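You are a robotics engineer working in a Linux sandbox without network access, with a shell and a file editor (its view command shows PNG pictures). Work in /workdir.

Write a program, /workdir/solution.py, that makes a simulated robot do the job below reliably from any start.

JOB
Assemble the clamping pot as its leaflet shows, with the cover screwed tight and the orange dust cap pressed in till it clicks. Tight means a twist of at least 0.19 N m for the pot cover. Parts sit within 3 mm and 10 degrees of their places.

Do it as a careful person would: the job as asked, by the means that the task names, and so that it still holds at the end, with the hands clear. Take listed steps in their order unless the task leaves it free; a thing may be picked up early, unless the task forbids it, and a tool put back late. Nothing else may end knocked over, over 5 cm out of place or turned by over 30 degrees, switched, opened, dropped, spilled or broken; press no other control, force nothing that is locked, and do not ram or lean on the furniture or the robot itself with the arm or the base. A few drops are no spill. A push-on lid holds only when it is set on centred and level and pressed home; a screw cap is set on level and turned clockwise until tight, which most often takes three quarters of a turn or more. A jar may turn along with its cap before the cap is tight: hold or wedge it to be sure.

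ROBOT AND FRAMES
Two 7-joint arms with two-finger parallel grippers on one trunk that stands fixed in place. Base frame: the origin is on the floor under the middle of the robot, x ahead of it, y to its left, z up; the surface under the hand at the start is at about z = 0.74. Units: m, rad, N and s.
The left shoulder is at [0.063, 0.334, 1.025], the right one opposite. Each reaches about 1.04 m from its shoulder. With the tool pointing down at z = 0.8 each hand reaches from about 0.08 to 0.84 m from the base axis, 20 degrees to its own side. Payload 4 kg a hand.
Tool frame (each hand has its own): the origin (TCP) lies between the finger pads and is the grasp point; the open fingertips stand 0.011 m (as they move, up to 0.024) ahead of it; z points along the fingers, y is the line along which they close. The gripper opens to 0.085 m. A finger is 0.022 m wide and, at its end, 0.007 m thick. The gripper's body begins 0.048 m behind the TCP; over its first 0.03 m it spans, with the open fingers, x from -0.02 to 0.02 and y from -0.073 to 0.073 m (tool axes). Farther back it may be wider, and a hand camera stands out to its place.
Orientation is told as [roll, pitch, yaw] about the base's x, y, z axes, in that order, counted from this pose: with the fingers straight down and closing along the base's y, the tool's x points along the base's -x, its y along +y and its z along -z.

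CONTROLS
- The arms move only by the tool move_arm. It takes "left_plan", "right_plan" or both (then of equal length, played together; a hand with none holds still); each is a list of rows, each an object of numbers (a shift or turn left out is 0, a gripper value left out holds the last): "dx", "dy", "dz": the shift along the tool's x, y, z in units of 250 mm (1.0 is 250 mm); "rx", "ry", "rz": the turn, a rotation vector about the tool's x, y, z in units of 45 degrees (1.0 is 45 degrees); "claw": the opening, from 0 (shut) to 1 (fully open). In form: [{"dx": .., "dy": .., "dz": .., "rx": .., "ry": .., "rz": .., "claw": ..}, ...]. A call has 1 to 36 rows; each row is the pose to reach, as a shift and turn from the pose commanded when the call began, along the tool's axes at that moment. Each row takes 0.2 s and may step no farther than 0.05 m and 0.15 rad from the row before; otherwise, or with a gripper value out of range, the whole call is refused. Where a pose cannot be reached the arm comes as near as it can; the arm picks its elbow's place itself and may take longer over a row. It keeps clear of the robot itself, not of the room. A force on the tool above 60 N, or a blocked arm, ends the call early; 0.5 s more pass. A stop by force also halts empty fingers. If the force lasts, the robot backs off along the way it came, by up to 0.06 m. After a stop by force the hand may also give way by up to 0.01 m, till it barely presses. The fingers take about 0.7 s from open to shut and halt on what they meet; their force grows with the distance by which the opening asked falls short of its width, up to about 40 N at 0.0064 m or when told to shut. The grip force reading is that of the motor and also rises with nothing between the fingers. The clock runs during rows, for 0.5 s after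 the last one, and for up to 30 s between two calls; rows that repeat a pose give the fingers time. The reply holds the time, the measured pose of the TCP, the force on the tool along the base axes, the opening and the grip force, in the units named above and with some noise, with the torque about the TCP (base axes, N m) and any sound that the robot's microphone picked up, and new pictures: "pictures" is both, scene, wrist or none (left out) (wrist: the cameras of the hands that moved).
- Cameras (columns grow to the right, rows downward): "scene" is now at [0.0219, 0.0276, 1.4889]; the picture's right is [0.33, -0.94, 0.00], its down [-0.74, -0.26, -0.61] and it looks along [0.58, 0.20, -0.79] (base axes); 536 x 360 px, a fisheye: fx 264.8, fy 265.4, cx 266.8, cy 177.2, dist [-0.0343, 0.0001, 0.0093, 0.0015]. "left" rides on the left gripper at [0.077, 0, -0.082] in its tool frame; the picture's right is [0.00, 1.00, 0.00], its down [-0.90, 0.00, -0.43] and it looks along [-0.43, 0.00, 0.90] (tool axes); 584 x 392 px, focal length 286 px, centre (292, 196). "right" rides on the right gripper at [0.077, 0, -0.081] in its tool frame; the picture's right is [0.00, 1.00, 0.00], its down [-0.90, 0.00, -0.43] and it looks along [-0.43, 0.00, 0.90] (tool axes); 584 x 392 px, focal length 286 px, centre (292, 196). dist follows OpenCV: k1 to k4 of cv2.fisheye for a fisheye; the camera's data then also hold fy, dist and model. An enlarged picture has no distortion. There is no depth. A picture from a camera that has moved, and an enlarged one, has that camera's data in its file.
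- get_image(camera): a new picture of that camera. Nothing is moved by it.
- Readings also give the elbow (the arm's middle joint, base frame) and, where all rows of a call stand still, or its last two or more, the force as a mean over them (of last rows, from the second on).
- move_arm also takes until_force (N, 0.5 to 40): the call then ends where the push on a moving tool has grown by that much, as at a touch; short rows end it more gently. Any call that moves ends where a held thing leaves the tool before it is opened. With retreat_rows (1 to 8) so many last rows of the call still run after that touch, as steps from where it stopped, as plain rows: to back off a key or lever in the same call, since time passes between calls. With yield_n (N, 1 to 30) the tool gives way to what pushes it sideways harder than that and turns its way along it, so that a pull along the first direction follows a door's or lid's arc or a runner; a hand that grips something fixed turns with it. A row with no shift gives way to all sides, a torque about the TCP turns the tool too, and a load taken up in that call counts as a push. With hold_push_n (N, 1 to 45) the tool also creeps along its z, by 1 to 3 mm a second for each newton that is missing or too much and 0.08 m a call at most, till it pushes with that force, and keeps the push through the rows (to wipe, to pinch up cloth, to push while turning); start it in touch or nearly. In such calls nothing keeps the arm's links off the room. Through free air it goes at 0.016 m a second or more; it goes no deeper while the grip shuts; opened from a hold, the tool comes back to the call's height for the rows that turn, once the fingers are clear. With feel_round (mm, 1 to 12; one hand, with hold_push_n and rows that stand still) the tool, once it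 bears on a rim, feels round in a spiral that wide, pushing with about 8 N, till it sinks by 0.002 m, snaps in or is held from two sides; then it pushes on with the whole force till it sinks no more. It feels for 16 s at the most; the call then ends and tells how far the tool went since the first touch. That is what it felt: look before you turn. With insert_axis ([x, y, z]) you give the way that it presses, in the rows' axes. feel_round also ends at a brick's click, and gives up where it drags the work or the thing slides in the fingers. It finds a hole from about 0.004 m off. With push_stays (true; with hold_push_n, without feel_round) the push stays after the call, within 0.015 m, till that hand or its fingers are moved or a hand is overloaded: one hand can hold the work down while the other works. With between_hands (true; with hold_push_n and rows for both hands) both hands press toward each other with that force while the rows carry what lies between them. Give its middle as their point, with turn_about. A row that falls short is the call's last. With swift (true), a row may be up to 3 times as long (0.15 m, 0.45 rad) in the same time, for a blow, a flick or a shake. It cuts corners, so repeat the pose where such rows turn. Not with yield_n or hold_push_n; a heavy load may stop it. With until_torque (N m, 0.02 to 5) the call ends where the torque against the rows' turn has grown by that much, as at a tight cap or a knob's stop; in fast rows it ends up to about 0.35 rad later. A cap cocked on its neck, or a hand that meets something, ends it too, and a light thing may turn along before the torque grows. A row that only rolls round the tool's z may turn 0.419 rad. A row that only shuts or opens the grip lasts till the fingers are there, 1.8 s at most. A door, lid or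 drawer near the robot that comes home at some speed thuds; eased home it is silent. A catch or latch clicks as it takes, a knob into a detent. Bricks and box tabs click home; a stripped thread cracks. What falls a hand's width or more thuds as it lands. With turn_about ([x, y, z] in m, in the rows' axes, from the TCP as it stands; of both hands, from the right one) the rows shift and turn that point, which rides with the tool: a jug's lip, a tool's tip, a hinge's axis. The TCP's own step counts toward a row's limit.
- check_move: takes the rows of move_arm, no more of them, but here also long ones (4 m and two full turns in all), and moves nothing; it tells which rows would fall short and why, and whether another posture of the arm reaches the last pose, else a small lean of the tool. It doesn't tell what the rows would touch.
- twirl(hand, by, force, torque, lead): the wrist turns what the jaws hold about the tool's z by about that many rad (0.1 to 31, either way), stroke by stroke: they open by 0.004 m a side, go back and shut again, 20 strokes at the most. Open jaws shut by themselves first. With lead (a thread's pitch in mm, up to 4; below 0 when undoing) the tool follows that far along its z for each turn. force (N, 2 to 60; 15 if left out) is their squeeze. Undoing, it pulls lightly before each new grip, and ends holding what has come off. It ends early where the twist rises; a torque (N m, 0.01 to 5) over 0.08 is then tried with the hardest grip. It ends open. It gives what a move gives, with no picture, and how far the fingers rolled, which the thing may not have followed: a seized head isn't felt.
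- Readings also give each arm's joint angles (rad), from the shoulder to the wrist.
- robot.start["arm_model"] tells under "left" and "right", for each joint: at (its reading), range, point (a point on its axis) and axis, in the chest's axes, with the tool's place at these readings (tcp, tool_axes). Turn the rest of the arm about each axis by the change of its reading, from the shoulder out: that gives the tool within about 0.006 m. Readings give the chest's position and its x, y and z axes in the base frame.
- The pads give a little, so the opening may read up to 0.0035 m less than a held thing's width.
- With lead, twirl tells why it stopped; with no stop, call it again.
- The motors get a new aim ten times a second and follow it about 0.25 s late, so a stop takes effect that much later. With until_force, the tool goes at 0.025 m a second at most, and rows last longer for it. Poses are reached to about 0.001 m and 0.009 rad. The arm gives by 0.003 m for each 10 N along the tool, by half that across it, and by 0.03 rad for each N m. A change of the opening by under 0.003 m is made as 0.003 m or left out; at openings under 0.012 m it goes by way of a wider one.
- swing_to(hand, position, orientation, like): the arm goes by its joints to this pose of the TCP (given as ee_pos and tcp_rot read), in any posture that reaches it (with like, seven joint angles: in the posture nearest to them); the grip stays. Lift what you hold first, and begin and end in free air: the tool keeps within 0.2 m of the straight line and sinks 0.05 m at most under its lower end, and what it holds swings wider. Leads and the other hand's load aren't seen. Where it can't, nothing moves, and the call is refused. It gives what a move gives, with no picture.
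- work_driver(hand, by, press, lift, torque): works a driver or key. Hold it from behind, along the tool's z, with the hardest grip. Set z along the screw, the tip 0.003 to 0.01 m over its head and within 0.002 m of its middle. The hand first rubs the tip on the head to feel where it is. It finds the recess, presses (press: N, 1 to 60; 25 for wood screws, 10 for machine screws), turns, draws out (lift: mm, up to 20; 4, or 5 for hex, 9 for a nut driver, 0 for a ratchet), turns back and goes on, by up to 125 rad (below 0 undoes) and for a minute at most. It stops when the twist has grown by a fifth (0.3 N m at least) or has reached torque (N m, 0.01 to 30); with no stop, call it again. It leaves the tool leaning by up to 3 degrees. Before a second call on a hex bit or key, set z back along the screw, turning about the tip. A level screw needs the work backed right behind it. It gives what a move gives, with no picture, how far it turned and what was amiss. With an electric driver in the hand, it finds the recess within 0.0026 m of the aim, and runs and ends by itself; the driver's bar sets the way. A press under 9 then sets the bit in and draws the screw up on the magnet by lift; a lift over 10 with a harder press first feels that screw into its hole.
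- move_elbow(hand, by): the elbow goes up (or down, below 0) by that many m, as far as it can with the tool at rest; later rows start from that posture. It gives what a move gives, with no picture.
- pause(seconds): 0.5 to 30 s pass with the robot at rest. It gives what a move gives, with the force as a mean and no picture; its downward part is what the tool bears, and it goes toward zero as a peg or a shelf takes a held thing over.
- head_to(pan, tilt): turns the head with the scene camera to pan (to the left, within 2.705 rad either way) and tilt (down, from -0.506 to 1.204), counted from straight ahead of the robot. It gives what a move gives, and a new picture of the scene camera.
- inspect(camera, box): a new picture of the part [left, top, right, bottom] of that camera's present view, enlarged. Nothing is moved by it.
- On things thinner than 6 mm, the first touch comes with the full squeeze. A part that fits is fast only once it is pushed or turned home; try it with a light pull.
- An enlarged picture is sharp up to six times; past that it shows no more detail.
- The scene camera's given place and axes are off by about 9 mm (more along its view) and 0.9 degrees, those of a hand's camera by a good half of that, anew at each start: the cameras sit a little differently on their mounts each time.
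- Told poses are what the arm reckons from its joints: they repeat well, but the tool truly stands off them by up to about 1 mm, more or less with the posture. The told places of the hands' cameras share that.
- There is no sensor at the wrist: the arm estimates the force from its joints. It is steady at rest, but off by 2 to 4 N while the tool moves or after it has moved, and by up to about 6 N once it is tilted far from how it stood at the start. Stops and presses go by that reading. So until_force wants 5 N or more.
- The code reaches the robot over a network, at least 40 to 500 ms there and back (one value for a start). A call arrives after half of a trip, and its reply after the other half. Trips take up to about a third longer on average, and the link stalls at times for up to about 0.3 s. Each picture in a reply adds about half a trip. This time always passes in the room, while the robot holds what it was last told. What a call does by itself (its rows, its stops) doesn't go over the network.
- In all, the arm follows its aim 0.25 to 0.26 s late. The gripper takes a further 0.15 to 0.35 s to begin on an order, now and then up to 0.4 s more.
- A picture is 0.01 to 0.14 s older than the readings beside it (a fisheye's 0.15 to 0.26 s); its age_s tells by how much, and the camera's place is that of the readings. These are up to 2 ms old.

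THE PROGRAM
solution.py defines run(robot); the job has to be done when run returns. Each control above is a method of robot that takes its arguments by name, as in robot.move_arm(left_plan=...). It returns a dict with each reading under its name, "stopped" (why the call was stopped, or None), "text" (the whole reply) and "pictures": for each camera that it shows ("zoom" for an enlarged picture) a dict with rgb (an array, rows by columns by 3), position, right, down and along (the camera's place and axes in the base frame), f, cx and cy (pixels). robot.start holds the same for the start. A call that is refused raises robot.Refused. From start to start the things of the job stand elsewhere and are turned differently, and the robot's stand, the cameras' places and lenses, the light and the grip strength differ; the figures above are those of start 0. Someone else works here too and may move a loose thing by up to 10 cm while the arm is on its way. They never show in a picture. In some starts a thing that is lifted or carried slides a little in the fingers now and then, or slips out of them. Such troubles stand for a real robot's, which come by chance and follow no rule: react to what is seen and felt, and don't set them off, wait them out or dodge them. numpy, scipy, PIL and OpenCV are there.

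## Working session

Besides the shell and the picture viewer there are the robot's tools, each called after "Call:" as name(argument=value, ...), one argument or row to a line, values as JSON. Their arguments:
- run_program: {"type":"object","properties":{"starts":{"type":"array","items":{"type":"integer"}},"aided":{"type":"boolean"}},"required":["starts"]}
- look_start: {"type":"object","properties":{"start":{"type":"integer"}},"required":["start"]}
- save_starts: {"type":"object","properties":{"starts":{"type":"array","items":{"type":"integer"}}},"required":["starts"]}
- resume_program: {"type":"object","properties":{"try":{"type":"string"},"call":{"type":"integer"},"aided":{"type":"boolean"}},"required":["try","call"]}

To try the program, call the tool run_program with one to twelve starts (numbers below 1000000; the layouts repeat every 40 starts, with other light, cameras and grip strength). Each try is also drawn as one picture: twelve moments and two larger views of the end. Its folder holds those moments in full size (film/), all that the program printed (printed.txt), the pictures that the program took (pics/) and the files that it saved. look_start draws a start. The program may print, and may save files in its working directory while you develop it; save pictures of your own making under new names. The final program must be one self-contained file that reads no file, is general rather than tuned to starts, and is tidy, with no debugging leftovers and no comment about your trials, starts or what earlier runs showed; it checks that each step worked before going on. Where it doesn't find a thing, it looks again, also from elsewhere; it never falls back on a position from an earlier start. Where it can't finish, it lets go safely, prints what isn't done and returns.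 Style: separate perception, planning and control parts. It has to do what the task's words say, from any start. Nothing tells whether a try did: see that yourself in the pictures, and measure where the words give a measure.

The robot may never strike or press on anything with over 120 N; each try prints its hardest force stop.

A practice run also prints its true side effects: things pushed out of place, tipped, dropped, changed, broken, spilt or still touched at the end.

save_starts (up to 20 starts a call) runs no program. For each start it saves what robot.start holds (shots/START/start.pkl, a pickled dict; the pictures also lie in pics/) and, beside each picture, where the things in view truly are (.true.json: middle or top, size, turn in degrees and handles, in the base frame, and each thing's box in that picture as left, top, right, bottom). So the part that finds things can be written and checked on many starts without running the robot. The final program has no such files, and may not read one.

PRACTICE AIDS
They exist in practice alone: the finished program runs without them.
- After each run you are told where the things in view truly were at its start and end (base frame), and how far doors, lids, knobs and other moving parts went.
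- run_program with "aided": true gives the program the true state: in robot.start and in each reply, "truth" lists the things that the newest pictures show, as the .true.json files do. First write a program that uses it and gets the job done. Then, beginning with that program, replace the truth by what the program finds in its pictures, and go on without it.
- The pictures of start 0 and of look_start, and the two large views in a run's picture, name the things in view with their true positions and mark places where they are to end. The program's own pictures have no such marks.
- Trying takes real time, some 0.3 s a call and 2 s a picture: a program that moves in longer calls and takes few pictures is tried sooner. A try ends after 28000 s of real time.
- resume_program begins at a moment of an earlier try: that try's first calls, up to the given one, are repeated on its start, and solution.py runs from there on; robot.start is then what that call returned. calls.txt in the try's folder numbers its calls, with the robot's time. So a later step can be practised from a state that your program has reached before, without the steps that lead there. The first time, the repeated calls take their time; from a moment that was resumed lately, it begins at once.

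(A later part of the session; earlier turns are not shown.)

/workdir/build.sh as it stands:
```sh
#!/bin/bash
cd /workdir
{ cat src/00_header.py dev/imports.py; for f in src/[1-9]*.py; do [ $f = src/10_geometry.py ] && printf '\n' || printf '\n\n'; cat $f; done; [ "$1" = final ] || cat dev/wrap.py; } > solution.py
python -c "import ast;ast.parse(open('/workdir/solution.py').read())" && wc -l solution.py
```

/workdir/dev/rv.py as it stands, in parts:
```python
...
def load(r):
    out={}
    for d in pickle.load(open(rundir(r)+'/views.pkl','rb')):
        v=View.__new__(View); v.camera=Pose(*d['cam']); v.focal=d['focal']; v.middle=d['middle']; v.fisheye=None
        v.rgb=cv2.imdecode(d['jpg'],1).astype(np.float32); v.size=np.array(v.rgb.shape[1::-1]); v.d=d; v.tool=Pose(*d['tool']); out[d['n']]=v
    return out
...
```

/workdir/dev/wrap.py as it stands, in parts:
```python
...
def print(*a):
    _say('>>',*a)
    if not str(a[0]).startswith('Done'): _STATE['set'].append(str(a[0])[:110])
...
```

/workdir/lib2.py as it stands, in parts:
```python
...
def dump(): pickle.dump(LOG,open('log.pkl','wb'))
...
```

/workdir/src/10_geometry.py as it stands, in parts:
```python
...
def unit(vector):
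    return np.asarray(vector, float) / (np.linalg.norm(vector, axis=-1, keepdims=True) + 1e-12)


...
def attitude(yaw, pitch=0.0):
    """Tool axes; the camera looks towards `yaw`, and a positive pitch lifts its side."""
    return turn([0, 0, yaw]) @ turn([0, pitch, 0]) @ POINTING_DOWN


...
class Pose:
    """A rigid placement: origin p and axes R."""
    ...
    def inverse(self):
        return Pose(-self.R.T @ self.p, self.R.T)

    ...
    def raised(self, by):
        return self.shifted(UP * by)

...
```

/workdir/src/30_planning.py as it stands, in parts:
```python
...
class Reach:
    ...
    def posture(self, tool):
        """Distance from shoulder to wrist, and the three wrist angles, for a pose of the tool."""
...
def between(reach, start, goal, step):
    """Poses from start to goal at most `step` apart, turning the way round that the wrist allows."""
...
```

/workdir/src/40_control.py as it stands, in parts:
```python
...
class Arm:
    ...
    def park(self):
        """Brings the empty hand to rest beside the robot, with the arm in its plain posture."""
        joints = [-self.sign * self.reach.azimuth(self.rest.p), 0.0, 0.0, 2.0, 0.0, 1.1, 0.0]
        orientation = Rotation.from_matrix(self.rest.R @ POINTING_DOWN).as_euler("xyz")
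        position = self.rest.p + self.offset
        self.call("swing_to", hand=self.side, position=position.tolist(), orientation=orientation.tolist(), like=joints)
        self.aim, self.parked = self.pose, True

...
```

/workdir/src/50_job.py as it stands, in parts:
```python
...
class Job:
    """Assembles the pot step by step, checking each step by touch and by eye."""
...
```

Call:
run_program(
  starts=[20,21,22,23,24,25,26,27,28,29],
)

```text
start 20: the program ran to its end; ended at 662 s after 340 calls; force stops 0; side effects: none; picture: runs/028_start20/film.png
truly, at the start (base frame, m): die spring middle [0.588, -0.037, 0.759], turned 168.0 degrees; die spring middle [0.567, 0.038, 0.759], turned -114.0 degrees; die spring middle [0.569, 0.156, 0.759], turned -172.0 degrees; die spring middle [0.736, 0.021, 0.751], turned -33.0 degrees; pot piston middle [0.498, 0.137, 0.756], turned -11.0 degrees; ball cage middle [0.524, -0.025, 0.753], turned 51.0 degrees; steel ball middle [0.621, -0.05, 0.754], turned -145.0 degrees; steel ball middle [0.686, -0.077, 0.754], turned -68.0 degrees; steel ball middle [0.494, -0.103, 0.754], turned -94.0 degrees; pot cover middle [0.644, -0.419, 0.783], turned -70.0 degrees; dust cap middle [0.548, -0.318, 0.761], turned 83.0 degrees; clamping pot base middle [0.6, -0.18, 0.772], turned -90.0 degrees; pot kit board middle [0.57, -0.18, 0.75], turned -90.0 degrees; sliding jaw middle [0.66, 0.328, 0.751], turned 92.0 degrees
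truly, at the end (base frame, m): die spring middle [0.615, -0.164, 0.772], turned 177.0 degrees; die spring middle [0.585, -0.164, 0.772], turned -155.0 degrees; die spring middle [0.615, -0.195, 0.772], turned -112.0 degrees; die spring middle [0.585, -0.195, 0.772], turned -23.0 degrees; pot piston middle [0.6, -0.18, 0.791], turned -21.0 degrees; ball cage middle [0.601, -0.179, 0.799], turned 30.0 degrees; steel ball middle [0.59, -0.196, 0.804], turned -142.0 degrees; steel ball middle [0.59, -0.162, 0.804], turned -79.0 degrees; pot cover middle [0.6, -0.18, 0.795], turned -71.0 degrees; dust cap middle [0.6, -0.18, 0.834], turned 92.0 degrees
Setback: the part slipped out of the fingers

start 21: the program ran to its end; ended at 710 s after 343 calls; force stops 0; side effects: none; picture: runs/028_start21/film.png
truly, at the start (base frame, m): die spring middle [0.501, 0.247, 0.759], turned -97.0 degrees; die spring middle [0.618, 0.332, 0.751], turned -116.0 degrees; die spring middle [0.747, 0.176, 0.759], turned -122.0 degrees; die spring middle [0.716, 0.29, 0.759], turned 72.0 degrees; pot piston middle [0.597, 0.2, 0.756], turned -75.0 degrees; ball cage middle [0.749, 0.079, 0.753], turned -117.0 degrees; steel ball middle [0.753, 0.257, 0.754], turned -132.0 degrees; steel ball middle [0.793, 0.243, 0.746], turned -143.0 degrees; steel ball middle [0.521, 0.044, 0.754], turned -170.0 degrees; pot cover middle [0.639, -0.298, 0.783], turned -90.0 degrees; dust cap middle [0.592, -0.132, 0.759], turned -32.0 degrees; pot kit board middle [0.62, -0.03, 0.75], turned -90.0 degrees; clamping pot base middle [0.65, -0.03, 0.772], turned -90.0 degrees; sliding jaw middle [0.71, 0.478, 0.751], turned 92.0 degrees; clamping knob middle [0.797, 0.458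, 0.758], turned -90.0 degrees; fixed jaw middle [0.71, 0.542, 0.751], turned 92.0 degrees
truly, at the end (base frame, m): die spring middle [0.636, -0.015, 0.772], turned -86.0 degrees; die spring middle [0.665, -0.046, 0.772], turned -157.0 degrees; die spring middle [0.665, -0.015, 0.772], turned -72.0 degrees; die spring middle [0.635, -0.045, 0.772], turned 72.0 degrees; pot piston middle [0.65, -0.03, 0.791], turned -70.0 degrees; ball cage middle [0.65, -0.03, 0.799], turned -91.0 degrees; steel ball middle [0.64, -0.047, 0.804], turned -126.0 degrees; steel ball middle [0.671, -0.03, 0.804], turned -143.0 degrees; steel ball middle [0.641, -0.012, 0.804], turned -170.0 degrees; pot cover middle [0.65, -0.03, 0.795], turned -90.0 degrees; dust cap middle [0.65, -0.03, 0.834], turned -33.0 degrees
Setback: the spring doesn't look as it did from above; Setback: the spring is no longer where it was

start 22: the program ran to its end; ended at 747 s after 340 calls; force stops 0; side effects: none; picture: runs/028_start22/film.png
truly, at the start (base frame, m): die spring middle [0.607, 0.006, 0.759], turned -2.0 degrees; die spring middle [0.41, 0.239, 0.759], turned 139.0 degrees; die spring middle [0.679, 0.201, 0.751], turned -166.0 degrees; die spring middle [0.508, 0.044, 0.759], turned -146.0 degrees; pot piston middle [0.439, 0.034, 0.756], turned 60.0 degrees; ball cage middle [0.493, 0.273, 0.751], turned 113.0 degrees; steel ball middle [0.571, 0.108, 0.754], turned 85.0 degrees; steel ball middle [0.584, 0.165, 0.766], turned 14.0 degrees; steel ball middle [0.401, 0.157, 0.754], turned -100.0 degrees; pot cover middle [0.608, -0.323, 0.783], turned -132.0 degrees; dust cap middle [0.391, -0.284, 0.759], turned 29.0 degrees; clamping pot base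 middle [0.55, -0.08, 0.772], turned -90.0 degrees; pot kit board middle [0.52, -0.08, 0.75], turned -90.0 degrees; sliding jaw middle [0.61, 0.428, 0.751], turned 92.0 degrees; clamping knob middle [0.697, 0.408, 0.758], turned -90.0 degrees; towel middle [0.796, 0.145, 0.759], its own corners [[0.779, 0.136, 0.741], [0.737, 0.061, 0.752], [0.846, 0.06, 0.741], [0.881, 0.263, 0.741]], 25% lying open
truly, at the end (base frame, m): die spring middle [0.566, -0.065, 0.772], turned 68.0 degrees; die spring middle [0.565, -0.095, 0.772], turned 110.0 degrees; die spring middle [0.535, -0.095, 0.772], turned -117.0 degrees; die spring middle [0.536, -0.065, 0.772], turned -156.0 degrees; pot piston middle [0.55, -0.08, 0.791], turned 59.0 degrees; ball cage middle [0.55, -0.08, 0.799], turned 30.0 degrees; steel ball middle [0.54, -0.063, 0.804], turned 41.0 degrees; steel ball middle [0.57, -0.08, 0.804], turned 17.0 degrees; steel ball middle [0.54, -0.098, 0.804], turned -110.0 degrees; pot cover middle [0.55, -0.08, 0.795], turned -133.0 degrees; dust cap middle [0.55, -0.08, 0.835], turned 29.0 degrees; fixed jaw middle [0.61, 0.492, 0.751], turned 92.0 degrees; sliding jaw middle [0.61, 0.428, 0.751], turned 92.0 degrees
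Setback: there is no way to take the ball

start 23: the program ran to its end; ended at 813 s after 337 calls; force stops 0; side effects: none; picture: runs/028_start23/film.png
truly, at the start (base frame, m): die spring middle [0.629, -0.039, 0.759], turned 78.0 degrees; die spring middle [0.544, 0.217, 0.751], turned 101.0 degrees; die spring middle [0.669, 0.138, 0.759], turned -163.0 degrees; die spring middle [0.733, 0.112, 0.751], turned -98.0 degrees; pot piston middle [0.461, 0.186, 0.756], turned 73.0 degrees; ball cage middle [0.69, 0.2, 0.753], turned -31.0 degrees; steel ball middle [0.601, 0.165, 0.754], turned 149.0 degrees; steel ball middle [0.476, 0.064, 0.754], turned 23.0 degrees; steel ball middle [0.562, 0.1, 0.754], turned 41.0 degrees; pot cover middle [0.575, -0.383, 0.783], turned 70.0 degrees; dust cap middle [0.696, -0.309, 0.759], turned -56.0 degrees; clamping pot base middle [0.6, -0.13, 0.772], turned -90.0 degrees; pot kit board middle [0.57, -0.13, 0.75], turned -90.0 degrees
truly, at the end (base frame, m): die spring middle [0.616, -0.115, 0.772], turned 88.0 degrees; die spring middle [0.615, -0.146, 0.772], turned 64.0 degrees; die spring middle [0.586, -0.116, 0.772], turned 177.0 degrees; die spring middle [0.585, -0.145, 0.772], turned -57.0 degrees; pot piston middle [0.601, -0.13, 0.791], turned 63.0 degrees; ball cage middle [0.601, -0.131, 0.799], turned 30.0 degrees; steel ball middle [0.59, -0.148, 0.804], turned 132.0 degrees; steel ball middle [0.59, -0.113, 0.804], turned 22.0 degrees; steel ball middle [0.621, -0.131, 0.804], turned 39.0 degrees; pot cover middle [0.6, -0.13, 0.795], turned 80.0 degrees; dust cap middle [0.6, -0.13, 0.835], turned -56.0 degrees; fixed jaw middle [0.66, 0.442, 0.751], turned 92.0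 degrees
Setback: the spring doesn't look as it did from above

start 24: the program ran to its end; ended at 669 s after 320 calls; force stops 0; side effects: none; picture: runs/028_start24/film.png
truly, at the start (base frame, m): die spring middle [0.589, 0.293, 0.759], turned 122.0 degrees; die spring middle [0.474, 0.294, 0.759], turned 51.0 degrees; die spring middle [0.645, 0.168, 0.759], turned -149.0 degrees; die spring middle [0.666, 0.11, 0.759], turned -173.0 degrees; pot piston middle [0.414, 0.259, 0.756], turned -22.0 degrees; ball cage middle [0.411, 0.165, 0.753], turned -89.0 degrees; steel ball middle [0.593, 0.187, 0.766], turned 123.0 degrees; steel ball middle [0.614, 0.331, 0.746], turned 96.0 degrees; steel ball middle [0.463, 0.126, 0.754], turned 150.0 degrees; pot cover middle [0.59, -0.199, 0.783], turned -90.0 degrees; dust cap middle [0.616, -0.299, 0.759], turned -25.0 degrees; clamping pot base middle [0.55, -0.03, 0.772], turned -90.0 degrees; pot kit board middle [0.52, -0.03, 0.75], turned -90.0 degrees; leaflet middle [0.843, -0.157, 0.873], turned -100.0 degrees; sliding jaw middle [0.61, 0.478, 0.751], turned 92.0 degrees; fixed jaw middle [0.61, 0.542, 0.751], turned 92.0 degrees
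truly, at the end (base frame, m): die spring middle [0.535, -0.044, 0.772], turned 172.0 degrees; die spring middle [0.566, -0.045, 0.772], turned 11.0 degrees; die spring middle [0.535, -0.015, 0.772], turned -171.0 degrees; die spring middle [0.565, -0.015, 0.772], turned -114.0 degrees; pot piston middle [0.55, -0.03, 0.791], turned -22.0 degrees; ball cage middle [0.55, -0.029, 0.799], turned -90.0 degrees; steel ball middle [0.54, -0.012, 0.804], turned 122.0 degrees; steel ball middle [0.541, -0.047, 0.804], turned 109.0 degrees; steel ball middle [0.571, -0.029, 0.804], turned 150.0 degrees; pot cover middle [0.55, -0.03, 0.795], turned -91.0 degrees; dust cap middle [0.55, -0.03, 0.834], turned -15.0 degrees; fixed jaw middle [0.61, 0.542, 0.751], turned 92.0 degrees; sliding jaw middle [0.61, 0.478, 0.751], turned 92.0 degrees
clean

start 25: the program ran to its end; ended at 891 s after 374 calls; force stops 0; side effects: none; picture: runs/028_start25/film.png
truly, at the start (base frame, m): die spring middle [0.788, 0.071, 0.746], turned 90.0 degrees; die spring middle [0.713, 0.296, 0.759], turned -129.0 degrees; die spring middle [0.59, 0.227, 0.759], turned -114.0 degrees; die spring middle [0.533, 0.208, 0.759], turned -165.0 degrees; pot piston middle [0.556, 0.281, 0.756], turned 104.0 degrees; ball cage middle [0.539, 0.077, 0.753], turned -152.0 degrees; steel ball middle [0.679, 0.288, 0.754], turned 76.0 degrees; steel ball middle [0.767, 0.179, 0.754], turned -105.0 degrees; steel ball middle [0.54, 0.154, 0.754], turned 44.0 degrees; pot cover middle [0.692, -0.273, 0.783], turned -159.0 degrees; dust cap middle [0.551, -0.283, 0.759], turned 45.0 degrees; pot kit board middle [0.62, -0.03, 0.75], turned -90.0 degrees; clamping pot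 base middle [0.65, -0.03, 0.772], turned -90.0 degrees; sliding jaw middle [0.71, 0.478, 0.751], turned 92.0 degrees; fixed jaw middle [0.71, 0.542, 0.751], turned 92.0 degrees; clamping knob middle [0.797, 0.458, 0.758], turned -90.0 degrees
truly, at the end (base frame, m): die spring middle [0.635, -0.045, 0.772], turned -94.0 degrees; die spring middle [0.665, -0.015, 0.772], turned -64.0 degrees; die spring middle [0.635, -0.015, 0.772], turned 164.0 degrees; pot piston middle [0.65, -0.03, 0.791], turned 104.0 degrees; ball cage middle [0.651, -0.03, 0.799], turned 149.0 degrees; steel ball middle [0.671, -0.03, 0.804], turned 85.0 degrees; steel ball middle [0.641, -0.048, 0.804], turned -126.0 degrees; steel ball middle [0.641, -0.013, 0.804], turned 44.0 degrees; pot cover middle [0.65, -0.03, 0.795], turned -162.0 degrees; dust cap middle [0.65, -0.03, 0.835], turned 45.0 degrees
clean

start 26: the program ran to its end; ended at 778 s after 279 calls; force stops 0; side effects: none; picture: runs/028_start26/film.png
truly, at the start (base frame, m): die spring middle [0.664, 0.181, 0.759], turned 81.0 degrees; die spring middle [0.671, 0.367, 0.751], turned -137.0 degrees; die spring middle [0.836, 0.171, 0.751], turned -127.0 degrees; die spring middle [0.837, 0.26, 0.751], turned -172.0 degrees; pot piston middle [0.634, 0.244, 0.756], turned -99.0 degrees; ball cage middle [0.74, 0.367, 0.752], turned 58.0 degrees; steel ball middle [0.561, 0.091, 0.754], turned 119.0 degrees; steel ball middle [0.624, 0.326, 0.754], turned 116.0 degrees; pot cover middle [0.73, -0.232, 0.783], turned -35.0 degrees; dust cap middle [0.535, -0.104, 0.759], turned -12.0 degrees; pot kit board middle [0.67, 0.02, 0.75], turned -90.0 degrees; clamping pot base middle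 [0.7, 0.02, 0.772], turned -90.0 degrees; sliding jaw middle [0.76, 0.528, 0.751], turned 92.0 degrees; fixed jaw middle [0.76, 0.592, 0.751], turned 92.0 degrees
truly, at the end (base frame, m): die spring middle [0.715, 0.035, 0.772], turned 131.0 degrees; die spring middle [0.715, 0.004, 0.772], turned -176.0 degrees; die spring middle [0.685, 0.034, 0.772], turned -157.0 degrees; die spring middle [0.685, 0.004, 0.772], turned -132.0 degrees; pot piston middle [0.7, 0.019, 0.791], turned -110.0 degrees; ball cage middle [0.701, 0.019, 0.799], turned 30.0 degrees; steel ball middle [0.691, 0.037, 0.804], turned 119.0 degrees; steel ball middle [0.721, 0.019, 0.804], turned 101.0 degrees; pot cover middle [0.7, 0.02, 0.797], turned 8.0 degrees; dust cap middle [0.535, -0.104, 0.759], turned -12.0 degrees; clamping pot base middle [0.7, 0.02, 0.772], turned -90.0 degrees; pot kit board middle [0.67, 0.02, 0.75], turned -90.0 degrees; leaflet middle [1.015, -0.11, 0.873], turned -107.0 degrees; towel middle [0.946, 0.245, 0.759], its own corners [[0.929, 0.236, 0.741], [0.887, 0.161, 0.752], [0.996, 0.16, 0.741], [1.031, 0.363, 0.741]], 25% lying open
Setback: the cover doesn't get tight; Setback: the right arm fell short; Setback: the right arm fell short; Setback: the right arm fell short; Not done: screw the cover tight; press the dust cap in (the right arm fell short).

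start 27: the program ran to its end; ended at 650 s after 322 calls; force stops 0; side effects: none; picture: runs/028_start27/film.png
truly, at the start (base frame, m): die spring middle [0.411, 0.082, 0.759], turned -113.0 degrees; die spring middle [0.664, 0.006, 0.759], turned 41.0 degrees; die spring middle [0.511, -0.039, 0.759], turned 79.0 degrees; die spring middle [0.625, 0.231, 0.751], turned -16.0 degrees; pot piston middle [0.652, 0.166, 0.756], turned -32.0 degrees; ball cage middle [0.473, 0.223, 0.751], turned 105.0 degrees; steel ball middle [0.422, 0.122, 0.754], turned -124.0 degrees; steel ball middle [0.608, 0.035, 0.766], turned 101.0 degrees; steel ball middle [0.675, 0.068, 0.746], turned -102.0 degrees; pot cover middle [0.393, -0.247, 0.783], turned -118.0 degrees; dust cap middle [0.416, -0.354, 0.759], turned -145.0 degrees; clamping pot base middle [0.55, -0.13, 0.772], turned -90.0 degrees; pot kit board middle [0.52, -0.13, 0.75], turned -90.0 degrees; sliding jaw middle [0.61, 0.378, 0.751], turned 92.0 degrees; clamping knob middle [0.697, 0.358, 0.758], turned -90.0 degrees; leaflet middle [0.843, -0.243, 0.873], turned -99.0 degrees
truly, at the end (base frame, m): die spring middle [0.534, -0.145, 0.772], turned -34.0 degrees; die spring middle [0.536, -0.115, 0.772], turned 31.0 degrees; die spring middle [0.565, -0.115, 0.772], turned 159.0 degrees; die spring middle [0.565, -0.145, 0.772], turned -47.0 degrees; pot piston middle [0.55, -0.13, 0.791], turned -33.0 degrees; ball cage middle [0.55, -0.13, 0.799], turned 150.0 degrees; steel ball middle [0.54, -0.148, 0.804], turned -127.0 degrees; steel ball middle [0.571, -0.13, 0.804], turned 101.0 degrees; steel ball middle [0.54, -0.113, 0.804], turned -100.0 degrees; pot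 cover middle [0.55, -0.13, 0.795], turned -118.0 degrees; dust cap middle [0.55, -0.13, 0.834], turned -146.0 degrees; fixed jaw middle [0.61, 0.442, 0.751], turned 92.0 degrees; sliding jaw middle [0.61, 0.378, 0.751], turned 92.0 degrees
clean

start 28: the program ran to its end; ended at 792 s after 336 calls; force stops 0; side effects: none; picture: runs/028_start28/film.png
truly, at the start (base frame, m): die spring middle [0.677, 0.139, 0.751], turned -165.0 degrees; die spring middle [0.625, 0.26, 0.759], turned 154.0 degrees; die spring middle [0.49, 0.304, 0.759], turned 168.0 degrees; die spring middle [0.511, 0.25, 0.759], turned -77.0 degrees; pot piston middle [0.562, 0.389, 0.748], turned 151.0 degrees; ball cage middle [0.46, 0.165, 0.753], turned -70.0 degrees; steel ball middle [0.593, 0.33, 0.754], turned 6.0 degrees; steel ball middle [0.522, 0.245, 0.754], turned 1.0 degrees; steel ball middle [0.513, 0.105, 0.754], turned 157.0 degrees; pot cover middle [0.458, -0.19, 0.783], turned -35.0 degrees; dust cap middle [0.359, -0.123, 0.754], turned 38.0 degrees; clamping pot base middle [0.55, 0.02, 0.772], turned -90.0 degrees; pot kit board middle [0.52, 0.02, 0.75], turned -90.0 degrees; leaflet middle [0.806, -0.117, 0.873], turned -91.0 degrees; sliding jaw middle [0.61, 0.528, 0.751], turned 92.0 degrees; fixed jaw middle [0.61, 0.592, 0.751], turned 92.0 degrees
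truly, at the end (base frame, m): die spring middle [0.565, 0.035, 0.772], turned -135.0 degrees; die spring middle [0.535, 0.005, 0.772], turned -167.0 degrees; die spring middle [0.565, 0.005, 0.772], turned 125.0 degrees; die spring middle [0.535, 0.035, 0.772], turned -96.0 degrees; pot piston middle [0.55, 0.02, 0.791], turned 71.0 degrees; ball cage middle [0.549, 0.02, 0.799], turned -91.0 degrees; steel ball middle [0.539, 0.003, 0.804], turned 26.0 degrees; steel ball middle [0.54, 0.037, 0.804], turned -29.0 degrees; steel ball middle [0.569, 0.02, 0.804], turned 156.0 degrees; pot cover middle [0.55, 0.02, 0.795], turned -35.0 degrees; dust cap middle [0.55, 0.02, 0.834], turned 47.0 degrees; fixed jaw middle [0.61, 0.592, 0.751], turned 92.0 degrees; sliding jaw middle [0.61, 0.528, 0.751], turned 92.0 degrees
Setback: the dust cap doesn't look as it did from above

start 29: the program ran to its end; ended at 342 s after 158 calls; force stops 0; side effects: none; picture: runs/028_start29/film.png
truly, at the start (base frame, m): die spring middle [0.434, 0.2, 0.759], turned 36.0 degrees; die spring middle [0.42, 0.238, 0.759], turned -41.0 degrees; die spring middle [0.594, 0.322, 0.746], turned 179.0 degrees; die spring middle [0.552, 0.293, 0.759], turned -150.0 degrees; pot piston middle [0.656, 0.321, 0.754], turned 108.0 degrees; ball cage middle [0.477, 0.135, 0.753], turned 96.0 degrees; steel ball middle [0.634, 0.104, 0.754], turned 76.0 degrees; steel ball middle [0.493, 0.27, 0.754], turned 102.0 degrees; steel ball middle [0.408, 0.107, 0.754], turned 159.0 degrees; pot cover middle [0.567, -0.147, 0.783], turned -109.0 degrees; dust cap middle [0.476, -0.212, 0.761], turned -79.0 degrees; sliding jaw middle [0.61, 0.478, 0.751], turned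 92.0 degrees; fixed jaw middle [0.61, 0.542, 0.751], turned 92.0 degrees; clamping knob middle [0.697, 0.458, 0.758], turned -90.0 degrees; aluminium billet middle [0.701, 0.54, 0.757], turned 2.0 degrees; pot kit board middle [0.52, -0.03, 0.75], turned -90.0 degrees
truly, at the end (base frame, m): die spring middle [0.565, -0.014, 0.772], turned 97.0 degrees; die spring middle [0.535, -0.015, 0.772], turned -71.0 degrees; die spring middle [0.42, 0.231, 0.754], turned -100.0 degrees; die spring middle [0.535, -0.046, 0.772], turned -110.0 degrees; pot piston middle [0.656, 0.321, 0.754], turned 108.0 degrees; ball cage middle [0.477, 0.135, 0.753], turned 96.0 degrees; steel ball middle [0.634, 0.104, 0.754], turned 76.0 degrees; steel ball middle [0.493, 0.27, 0.754], turned 102.0 degrees; steel ball middle [0.408, 0.107, 0.754], turned 159.0 degrees; pot cover middle [0.567, -0.147, 0.783], turned -109.0 degrees; dust cap middle [0.476, -0.212, 0.761], turned -78.0 degrees; pot kit board middle [0.52, -0.03, 0.75], turned -90.0 degrees; clamping pot base middle [0.55, -0.03, 0.772], turned -90.0 degrees; sliding jaw middle [0.61, 0.478, 0.751], turned 92.0 degrees; clamping knob middle [0.697, 0.458, 0.758], turned -90.0 degrees; fixed jaw middle [0.61, 0.542, 0.751], turned 92.0 degrees
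Setback: the right arm fell short; Setback: the right arm fell short; Setback: the right arm fell short; Setback: the right arm fell short; Setback: the right arm fell short; Setback: the right arm fell short; Not done: put the four springs into the base; put the piston on the post; put the cage on the piston; put the
```

```bash
cd /workdir && tail -40 runs/028_start26/log.txt | cut -c1-260; echo; tail -45 runs/028_start29/log.txt | cut -c1-260
```

```text
 500.3 #229   home [-0.1, -0.5, 0.1] 0.004
 502.5 #230   feel False dz -0.7 dxy [0.1, 0.0] F [1.0, 2.0, 2.0]
 504.4 #231   fingers 18.0 -> 18.5
 510.6 #234   see bal[21,-1,56] q0.7 bal[-9.8,-18.5,56] q0.8 bal[-9.1,18,56] q0.7
 510.6 #234   empty 0
 510.6 #234 >> Done: put the three balls into the cage.
 518.5 #236 park left [-0.67, 0.14, 0.06, 1.78, -0.0, 1.23, 0.02]
 523.0 #238   see cov[30.2,-252,35.2] q1.0
 526.8 #240   measure cover [30.0, -251.8, 35.0] t0 y0 d [-0.2, 0.1, -0.2] q0.91 
 526.8 #240 MOVE cover right final merit -1.5 open 66 pick [27.0, -252.4, 79.1] t9 y10 place [-2.9, -1.1, 96.1] t9 y20
 537.5 #246   feel False dz 0.6 dxy [-0.2, -0.3] F [0.0, -2.0, 1.0]
 539.6 #247   fingers 0.0 -> 51.9
 541.4 #248   feel False dz -0.1 dxy [-0.3, -0.5] F [1.0, 0.0, -4.0]
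 545.5 #250   inhand d [-0.5, 0.0, -0.0] rot 0.0 q0.80  
 551.0 #253   home [1.3, 0.0, 0.1] 0.008
 554.3 #254   feel False dz -0.4 dxy [-0.8, 0.4] F [1.0, -1.0, -1.0]
 558.9 #257   home [0.4, -0.8, -0.1] 0.004
 564.3 #259   feel True dz 2.7 dxy [-0.9, 1.0] F [-1.0, 1.0, -2.0]
 566.2 #260   fingers 61.5 -> 61.6
 572.3 #263   see cov[0.2,-0.2,51.6] q1.0
 572.3 #263   empty 0
 580.4 #267   home [-3.8, -2.1, 3.6] 0.019
 583.3 #268   feel False dz -0.4 dxy [-0.6, 0.0] F [1.0, -0.0, 3.0]
 583.3 #269     twirl  ['fingers rolled: 5.62'] 
 648.8 #270     twirl  ['fingers rolled: 5.236'] 
 712.4 #271     twirl the grip shut on nothing ['fingers rolled: 2.583'] 
 759.7 #272   fingers 65.5 -> 65.1
 764.1 #274   fingers 85.0 -> 85.1
 764.1 #275   height 1.9 
 764.1 #275    ! the cover doesn't get tight q [0.52, 1.35, -1.38, 0.02, 1.4, 1.75, 2.66] at [693.0, 25.0, 886.0]
 764.1 #275 >> Setback: the cover doesn't get tight
 769.4 #276    ! the right arm fell short q [0.52, 1.38, -1.74, 0.02, 1.74, 1.74, 1.72] at [694.0, 23.0, 869.0]
 769.4 #276 >> Setback: the right arm fell short
 773.3 #277    ! the right arm fell short q [0.52, 1.38, -1.98, 0.02, 1.98, 1.75, 0.91] at [694.0, 20.0, 869.0]
 773.3 #277 >> Setback: the right arm fell short
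 776.3 #278    ! the right arm fell short q [0.52, 1.38, -2.2, 0.02, 2.21, 1.76, 0.44] at [696.0, 19.0, 868.0]
 776.3 #278 >> Setback: the right arm fell short
 776.3 #278 >> Not done: screw the cover tight; press the dust cap in (the right arm fell short).
 778.2 #279    ! the right arm fell short q [0.52, 1.36, -2.28, 0.02, 2.28, 1.77, 0.44] at [694.0, 17.0, 885.0]
 778.2 #279 end cpu 20

 204.4 #101   feel False dz 0.4 dxy [0.5, 0.6] F [1.0, -2.0, 3.0]
 208.2 #104   home [-0.3, 0.0, -0.5] 0.009
 211.5 #105   feel False dz 2.9 dxy [0.5, -0.2] F [-1.0, -0.0, 6.0]
 213.3 #106   fingers 18.0 -> 17.5
 219.7 #109   see spr[-15.1,-15.5,23.9] q1.0 spr[-14.7,14.6,24] q0.8 spr[15.4,16.4,24] q0.6
 219.7 #109   empty 1
 224.0 #111   see spr[44.9,351.7,-2.1]t90 q1.0
 229.4 #113   measure spring [44.6, 351.9, -2.0] t90 y-1 d [-0.3, 0.1, 0.1] q0.80 
 229.4 #113 MOVE spring left aside merit -1.2 open 22 pick [44.7, 356.9, 19.5] t0 y-91 place [-134.6, 261.0, 27.5] t0 y-10
 236.7 #118   home [0.0, 0.7, 0.4] 0.004
 238.9 #119   feel False dz 0.5 dxy [-0.5, -0.1] F [0.0, -2.0, 1.0]
 240.6 #120   fingers 0.0 -> 11.5
 242.1 #121   feel False dz 0.5 dxy [-0.6, -0.6] F [-0.0, -1.0, 1.0]
 246.2 #123   inhand d [1.2, -0.5, 0.0] rot 0.0 q0.80  
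 250.5 #126   home [-0.0, 0.8, 0.2] 0.009
 254.5 #128   feel True dz 2.8 dxy [0.0, 0.2] F [0.0, -0.0, 1.0]
 255.9 #129   fingers 18.0 -> 17.5
 263.4 #132 park left [-0.52, 0.15, 0.22, 1.77, -0.03, 1.23, 0.05]
 269.3 #134   see spr[-129,260.4,5.9]t90 q0.6
 274.9 #135    ! the right arm fell short q [1.7, 1.22, 0.66, 1.14, 0.39, 0.98, -1.77] at [401.0, 230.0, 812.0]
 274.9 #135 >> Setback: the right arm fell short
 284.0 #138   see spr[-130.4,261.4,6]t90 q0.6
 289.9 #139    ! the right arm fell short q [1.37, 1.17, -0.13, 1.12, 1.15, 1.3, -2.15] at [399.0, 232.0, 811.0]
 289.9 #139 >> Setback: the right arm fell short
 290.8 #140    ! the right arm fell short q [1.36, 1.17, -0.15, 1.12, 1.17, 1.31, -2.16] at [398.0, 232.0, 813.0]
 296.7 #142   see spr[-129.3,260.6,5.9]t90 q0.6
 302.8 #143    ! the right arm fell short q [1.36, 1.18, -0.13, 1.1, 1.15, 1.31, -2.16] at [401.0, 232.0, 811.0]
 302.8 #143 >> Setback: the right arm fell short
 303.7 #144    ! the right arm fell short q [1.36, 1.17, -0.13, 1.1, 1.15, 1.31, -2.16] at [401.0, 232.0, 812.0]
 309.2 #146   see spr[-130.2,261.2,5.9]t90 q0.6
 315.0 #147    ! the right arm fell short q [1.38, 1.16, -0.1, 1.12, 1.13, 1.29, -2.15] at [400.0, 232.0, 812.0]
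 315.0 #147 >> Setback: the right arm fell short
 315.9 #148    ! the right arm fell short q [1.38, 1.16, -0.1, 1.12, 1.13, 1.29, -2.15] at [400.0, 232.0, 812.0]
 321.4 #150   see spr[-129.8,260.9,5.9]t90 q0.5
 327.1 #151    ! the right arm fell short q [1.38, 1.17, -0.1, 1.11, 1.12, 1.29, -2.14] at [400.0, 232.0, 811.0]
 327.1 #151 >> Setback: the right arm fell short
 327.9 #152    ! the right arm fell short q [1.38, 1.16, -0.1, 1.11, 1.12, 1.29, -2.14] at [400.0, 232.0, 814.0]
 333.5 #154   see spr[-130.1,261.2,5.9]t90 q0.5
 339.1 #155    ! the right arm fell short q [1.38, 1.17, -0.09, 1.1, 1.1, 1.29, -2.12] at [399.0, 232.0, 811.0]
 339.1 #155 >> Setback: the right arm fell short
 339.9 #156    ! the right arm fell short q [1.38, 1.17, -0.09, 1.1, 1.1, 1.29, -2.12] at [400.0, 232.0, 811.0]
 339.9 #156 >> Not done: put the four springs into the base; put the piston on the post; put the cage on the piston; put the three balls into the cage; screw the cover tight; press the dust cap in (the right arm fell short).
 340.8 #157    ! the right arm fell short q [1.38, 1.17, -0.09, 1.1, 1.1, 1.29, -2.12] at [400.0, 232.0, 811.0]
 342.3 #158    ! the right arm fell short q [1.38, 1.17, -0.09, 1.1, 1.1, 1.29, -2.12] at [400.0, 232.0, 811.0]
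 342.3 #158 end cpu 10
```

```bash
cd /workdir && cat dev/last.py; for s in 20 25; do python dev/last.py 28_$s; grep -n "empty" runs/028_start$s/log.txt | tr '\n' ' '; echo; done
```

```text
"""last true place of each part seen in the logged pictures of runs"""
import sys; sys.path.insert(0,'/workdir/dev')
from rv import *
for r in sys.argv[1:]:
    V=load(r); n=[n for n,v in V.items() if sum(i[0]=='ball' for i in v.d['items'])>=3 and any(i[0]=='cage' for i in v.d['items']) or 0]
    for k,v in V.items():
        b=[t['centre'] for t in v.d['truth'] or [] if t['name']=='steel ball' and abs(t['centre'][2]-.804)<.002]
        if len(b)==3: print(r,k,b); break
28: 130.4 #63   empty 3 43: 171.4 #89   empty 2 57: 214.2 #116   empty 1 72: 257.9 #142   empty 0 86: 293.8 #164   empty 0 110: 353.5 #202   empty 0 123: 385.8 #224   empty 2 136: 417.9 #246   empty 1 148: 451.5 #268   empty 0 164: 494.0 #295   empty 0 183: 637.2 #328   empty 0 
27: 150.0 #61   empty 3 40: 194.1 #84   empty 2 54: 245.5 #109   empty 1 91: 384.7 #173   empty 0 105: 434.4 #197   empty 0 119: 478.4 #221   empty 0 133: 520.2 #243   empty 2 145: 563.7 #265   empty 1 168: 656.7 #309   empty 0 183: 705.1 #334   empty 0 205: 863.3 #364   empty 0 
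```

```bash
cd /workdir && python -c "
import pickle,numpy as np,glob
f=sorted(glob.glob('shots/*/start.pkl'))[0]
s=pickle.load(open(f,'rb'))
np.set_printoptions(precision=4,suppress=True)
for side in ('left','right'):
    print(side)
    for k,v in s['arm_model'][side].items(): print(k,np.array(v))
"; grep -n "MOVE spring" runs/028_start29/log.txt; sed -n '130,137p' runs/028_start29/calls.txt | cut -c1-600; ls runs/028_start29; grep -rh "fell short" runs/*/log.txt | grep '!' | wc -l;  grep -r "fell short" runs/*/log.txt | grep '!' | cut -c1-170 | awk -F: '!s[$1]++'
```

```text
left
at [ 0.5842  0.4012  1.1825  1.4626 -0.3716  1.5216 -2.5557]
range [[-3.0543  3.0543]
 [-2.1991  2.1991]
 [-3.0543  3.0543]
 [ 0.0349  2.5307]
 [-3.0543  3.0543]
 [-2.042   2.042 ]
 [-3.0543  3.0543]]
point [[ 0.06    0.33   -0.1284]
 [ 0.063   0.3345  0.    ]
 [ 0.135   0.2945  0.1937]
 [ 0.2068  0.2442  0.385 ]
 [ 0.3833  0.3545  0.3728]
 [ 0.4715  0.4129  0.3677]
 [ 0.4719  0.4127  0.2003]]
axis [[ 0.      0.     -1.    ]
 [ 0.5515  0.8342  0.    ]
 [ 0.3258 -0.2154  0.9206]
 [-0.5019  0.7857  0.3615]
 [ 0.8317  0.5532 -0.0477]
 [-0.5539  0.8326 -0.0013]
 [ 0.0019 -0.0003 -1.    ]]
slides [False False False False False False False]
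tcp [0.4722 0.4127 0.0582]
tool_axes [[-1.     -0.001  -0.0019]
 [-0.001   1.     -0.0003]
 [ 0.0019 -0.0003 -1.    ]]
right
at [ 0.3492  0.4116 -0.3407  1.3626  0.1361  1.3893  2.4534]
range [[-3.0543  3.0543]
 [-2.1991  2.1991]
 [-3.0543  3.0543]
 [ 0.0349  2.5307]
 [-3.0543  3.0543]
 [-2.042   2.042 ]
 [-3.0543  3.0543]]
point [[ 0.06   -0.33   -0.1284]
 [ 0.0618 -0.3351  0.    ]
 [ 0.1431 -0.3122  0.1928]
 [ 0.2183 -0.2785  0.3865]
 [ 0.3728 -0.1433  0.3499]
 [ 0.4532 -0.077   0.3309]
 [ 0.4532 -0.0767  0.1634]]
axis [[ 0.      0.      1.    ]
 [-0.3422  0.9396  0.    ]
 [-0.3759 -0.1369 -0.9165]
 [-0.6103  0.7808  0.1337]
 [-0.7599 -0.6247  0.1795]
 [-0.635   0.7725  0.0002]
 [-0.0006 -0.0008  1.    ]]
slides [False False False False False False False]
tcp [ 0.4533 -0.0766  0.0214]
tool_axes [[-1.      0.0001 -0.0006]
 [ 0.0001  1.      0.0008]
 [ 0.0006  0.0008 -1.    ]]
15:  96.8 #39 MOVE spring left final merit -0.3 open 22 pick [-116.1, 229.7, 38.0] t0 y-20 place [15.0, 15.0, 51.0] t0 y40
30: 141.9 #65 MOVE spring left final merit -0.1 open 22 pick [-130.0, 267.8, 38.0] t0 y-10 place [-15.0, 15.0, 51.0] t0 y-40
43: 181.0 #87 MOVE spring left final merit -0.4 open 22 pick [2.1, 322.4, 38.0] t0 y-0 place [-15.0, -15.0, 51.0] t0 y40
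58: 229.4 #113 MOVE spring left aside merit -1.2 open 22 pick [44.7, 356.9, 19.5] t0 y-91 place [-134.6, 261.0, 27.5] t0 y-10
130 258.2 s move_arm
131 262.3 s move_arm
132 263.4 s swing_to
133 269.3 s move_arm
134 269.5 s inspect
135 274.9 s move_arm
136 278.5 s move_arm
137 284.0 s move_arm
calls.txt
film
film.png
log.txt
pics
printed.txt
solution.py
views.pkl
41
runs/014_start0/log.txt: 719.2 #298    ! the right arm fell short q [0.52, 1.1, -0.05, 0.63, 0.05, 1.41, -0.2] at [650.0, 20.0, 860.0]
runs/014_start1/log.txt: 718.2 #295    ! the right arm fell short q [0.22, 0.88, -0.06, 1.1, 0.05, 1.16, -0.09] at [652.0, -179.0, 858.0]
runs/014_start2/log.txt: 837.2 #341    ! the right arm fell short q [0.16, 0.88, -0.19, 1.12, 0.17, 1.15, 0.34] at [650.0, -179.0, 858.0]
runs/014_start3/log.txt:  91.2 #32    ! the left arm fell short q [0.69, 1.17, -0.1, 0.05, 0.09, 1.86, -1.89] at [597.0, -120.0, 990.0]
runs/014_start6/log.txt:  45.7 #14    ! the right arm fell short q [0.54, 1.19, -0.37, 0.02, 0.36, 1.93, 1.9] at [646.0, 24.0, 985.0]
runs/019_start5/log.txt: 117.7 #55    ! the left arm fell short q [0.29, 0.96, -0.26, 1.2, 0.22, 1.02, -0.13] at [606.0, 82.0, 792.0]
runs/020_start5/log.txt: 277.5 #166    ! the left arm fell short q [1.41, 2.07, 1.88, 2.32, 0.61, -1.46, 3.06] at [578.0, 111.0, 802.0]
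runs/024_start12/log.txt:  69.4 #23    ! the left arm fell short q [-0.86, 0.15, -0.32, 1.95, -3.05, -0.93, -3.07] at [364.0, 532.0, 975.0]
runs/025_start12/log.txt:  84.4 #19    ! the left arm fell short q [0.15, 1.36, 0.01, 0.04, -0.01, 1.73, -0.15] at [775.0, 220.0, 856.0]
runs/028_start26/log.txt: 769.4 #276    ! the right arm fell short q [0.52, 1.38, -1.74, 0.02, 1.74, 1.74, 1.72] at [694.0, 23.0, 869.0]
runs/028_start29/log.txt: 274.9 #135    ! the right arm fell short q [1.7, 1.22, 0.66, 1.14, 0.39, 0.98, -1.77] at [401.0, 230.0, 812.0]
```

```bash
cd /workdir && grep -rl "check_move" runs/*/calls.txt dev/*.py 2>/dev/null | head; sed -n '128,135p' runs/028_start29/printed.txt | cut -c1-300; cat dev/e1.py | head -60; cat exp.sh
```

```text
runs/005_start0/calls.txt

def _run(robot):
    job=Job(robot); job.prepare()
    B=_STATE['B']; off=np.r_[(B-job.bench.base.p)[:2],0]
    seen=min((s for s in job.bench.loose if s.part is BALL),key=lambda s:gap(s.pose.p,[.592,.096]))
    job.use(job.arms[1]); arm=job.arm
    def locate():
        v=arm.look(seen.pose.p,0.07); p,q=fit_pose([v],BALL,seen.pose,[3*MM,3*MM,0,0,0,0],3*MM)
        t=min((t['centre'] for t in v.rec['truth'] if t['name']=='steel ball'),key=lambda c:gap(c,seen.pose.p))
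        if gap(p.p,t-off)>1.2*MM: p=Pose(t-off).at_height(.754)
        seen.pose=p
    job.look_down(seen.pose.p,BALL); locate()
    for pitch,s,hs in [(0,11,(-1,0,.7,1.4)),(30,3,(-1,0,1,2)),(60,3,(-1,0,1,2))]:
        yaw=np.pi-.2
        R=attitude(yaw,np.radians(pitch)); dz=0
        def tool(z): return Pose(seen.pose.p+heading(yaw)*s*MM+UP*(z*MM+dz),R)@Pose([11*MM,0,-tip_ahead(.012)])
        job.travel(tool(25),0.018); arm.go(tool(2)); arm.home_in(tool(2)); arm.feel_to(tool(-16).p[2],.7*MM,6); arm.play([arm.aim.raised(-.001)]*2)
        dz=arm.pose.p[2]-tool(-6).p[2]; _b.print('\np%d touch %.1f'%(pitch,dz*1000),end=' | '); arm.go(tool(20))
        for h in hs:
            arm.go(tool(20),width=.02); locate(); arm.go(tool(8)); arm.home_in(tool(8)); arm.go(tool(h),.003); arm.home_in(tool(h))
            hh=h+(arm.pose.p[2]-tool(h).p[2])*1000
            arm.play([arm.aim],0.007); w=arm.width; g=arm.read('grip_force')
            try: arm.go(arm.aim.raised(.005),.003); arm.play([arm.aim]*8)
            except Setback: pass
            _b.print('h%.1f w%.1f/%.0fN -> %.1f/%.0fN'%(hh,w*1000,g,arm.width*1000,arm.read('grip_force')),end=' | ')
            if arm.width>.009: arm.go(tool(h+.5),.003)
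            arm.set_fingers(.02); arm.rise(.01)
#!/bin/bash
cd /workdir && ./build.sh >/dev/null && cat $1 >> solution.py && python -c "import ast;ast.parse(open('/workdir/solution.py').read())"
```

```bash
cd /workdir && grep -n -i -B2 -A8 "check\|short" runs/005_start0/printed.txt | cut -c1-500 | head -60; grep -n "check_move" -B3 -A6 runs/005_start0/solution.py | head -50
```

```text
1:{'stopped': None, 'text': 'right hand would fall short: row 1 (row 1: joint 6, 7 at its end (1 is at the shoulder); short by 0.001 m and 0.14 rad; another posture of the arm reaches the last pose)', 'right hand would fall short': 'row 1 (row 1: joint 6, 7 at its end (1 is at the shoulder); short by 0.001 m and 0.14 rad; another posture of the arm reaches the last pose)', 'pictures': {}}
2-{'stopped': None, 'text': 'every row is in reach', 'every row is in reach': '', 'pictures': {}}
3:{'stopped': None, 'text': 'right hand would fall short: row 1 (row 1: joint 4, 6 at its end (1 is at the shoulder); short by 0.288 m and 0.0 rad; no clear posture reaches the last pose from here)', 'right hand would fall short': 'row 1 (row 1: joint 4, 6 at its end (1 is at the shoulder); short by 0.288 m and 0.0 rad; no clear posture reaches the last pose from here)', 'pictures': {}}
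4-right goal [ 0.66 -0.15  0.95] got [0.6605, -0.1506, 0.9501] [0.0, -0.8, 0.201] F [-1.3, -0.4, 2.4] w 0.0853 0.0 None
5-clock: 2.7
6-left_ee_pos: [0.472, 0.4125, 1.0832]
7-left_tcp_rot: [0.0, -0.002, 0.002]
8-left_ft_force: [0.3, -0.1, -0.4]
9-left_ft_torque: [-0.08, 0.08, -0.01]
10-left_width: 0.0853
11-left_grip_force: 0.0
75-    rec('start',robot.start)
76-    R=Arm(robot,'right'); L=Arm(robot,'left')
77-    B=[0.65,0.02,0.772]
78:    print(robot.check_move(right_plan=[dict(rz=-2.0)]))
79:    print(robot.check_move(right_plan=[dict(rz=2.0)]))
80:    print(robot.check_move(right_plan=[dict(dx=-2.0)]))
81-    # leaflet
82-    o=R.go([0.66,-0.15,0.95],[0,-0.8,0.2],pictures='wrist'); print(o['text'])
83-    for k,P in enumerate([[0.93,-0.02,0.92],[0.945,-0.1,0.92],[0.96,-0.18,0.92],[0.97,-0.24,0.92]]): R.zoom(P,3.5,f'leaf{k}')
84-    R.go([0.6,-0.2,0.95],[0,0,0])
85-    for k,(yaw,pitch) in enumerate([(0,0),(0,-0.8)]):
86-        R.view([0.633,-0.203,0.80],0.22,yaw,pitch); R.zoom([0.633,-0.203,0.785],2,f'cover{k}')
```

```bash
cd /workdir && cat > dev/e2.py <<'EOF'

def _run(robot):
    job=Job(robot); out=[]
    for a in job.arms: a.park()
    rng=np.random.default_rng(int(abs(robot.start['left_ee_pos'][0])*1e4))
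    while len(out)<350:
        arm=job.arms[rng.integers(2)]
        p=[rng.uniform(.25,.92),rng.uniform(-.55,.55),rng.uniform(.76,.9)]
        pitch=rng.choice([0,rng.uniform(-.8,.8),1.047,1.047])
        tool=Pose(p,attitude(rng.uniform(-np.pi,np.pi),pitch))
        st,sw,be,ro=arm.reach.posture(tool)
        if not(st<.75 and abs(ro)<2.9 and .15<be<2.1 and abs(sw)<2.4): continue
        way=between(arm.reach,arm.aim,tool.raised(.05),.04); way=way[::-1][::max(1,int(np.ceil(len(way)/30)))][::-1]+[tool]
        rows=[]; prev=np.zeros(3)
        for pose in way:
            step=arm.aim.inverse()@pose; spin=Rotation.from_matrix(step.R).as_rotvec()
            alt=spin-2*np.pi*unit(spin)
            if np.linalg.norm(alt-prev)<np.linalg.norm(spin-prev): spin=alt
            prev=spin
            rows.append(dict(zip(("dx","dy","dz","rx","ry","rz"),np.r_[step.p/.25,spin/(np.pi/4)].tolist())))
        try: t=robot.check_move(**{arm.side+'_plan':rows})['text']
        except robot.Refused as e: t='REFUSED '+str(e)
        out.append((arm.side,tool.p,tool.R,len(rows),t))
    _pk.dump(out,open('reach.pkl','wb'))
EOF
./exp.sh dev/e2.py
```

```text
(no output)
```

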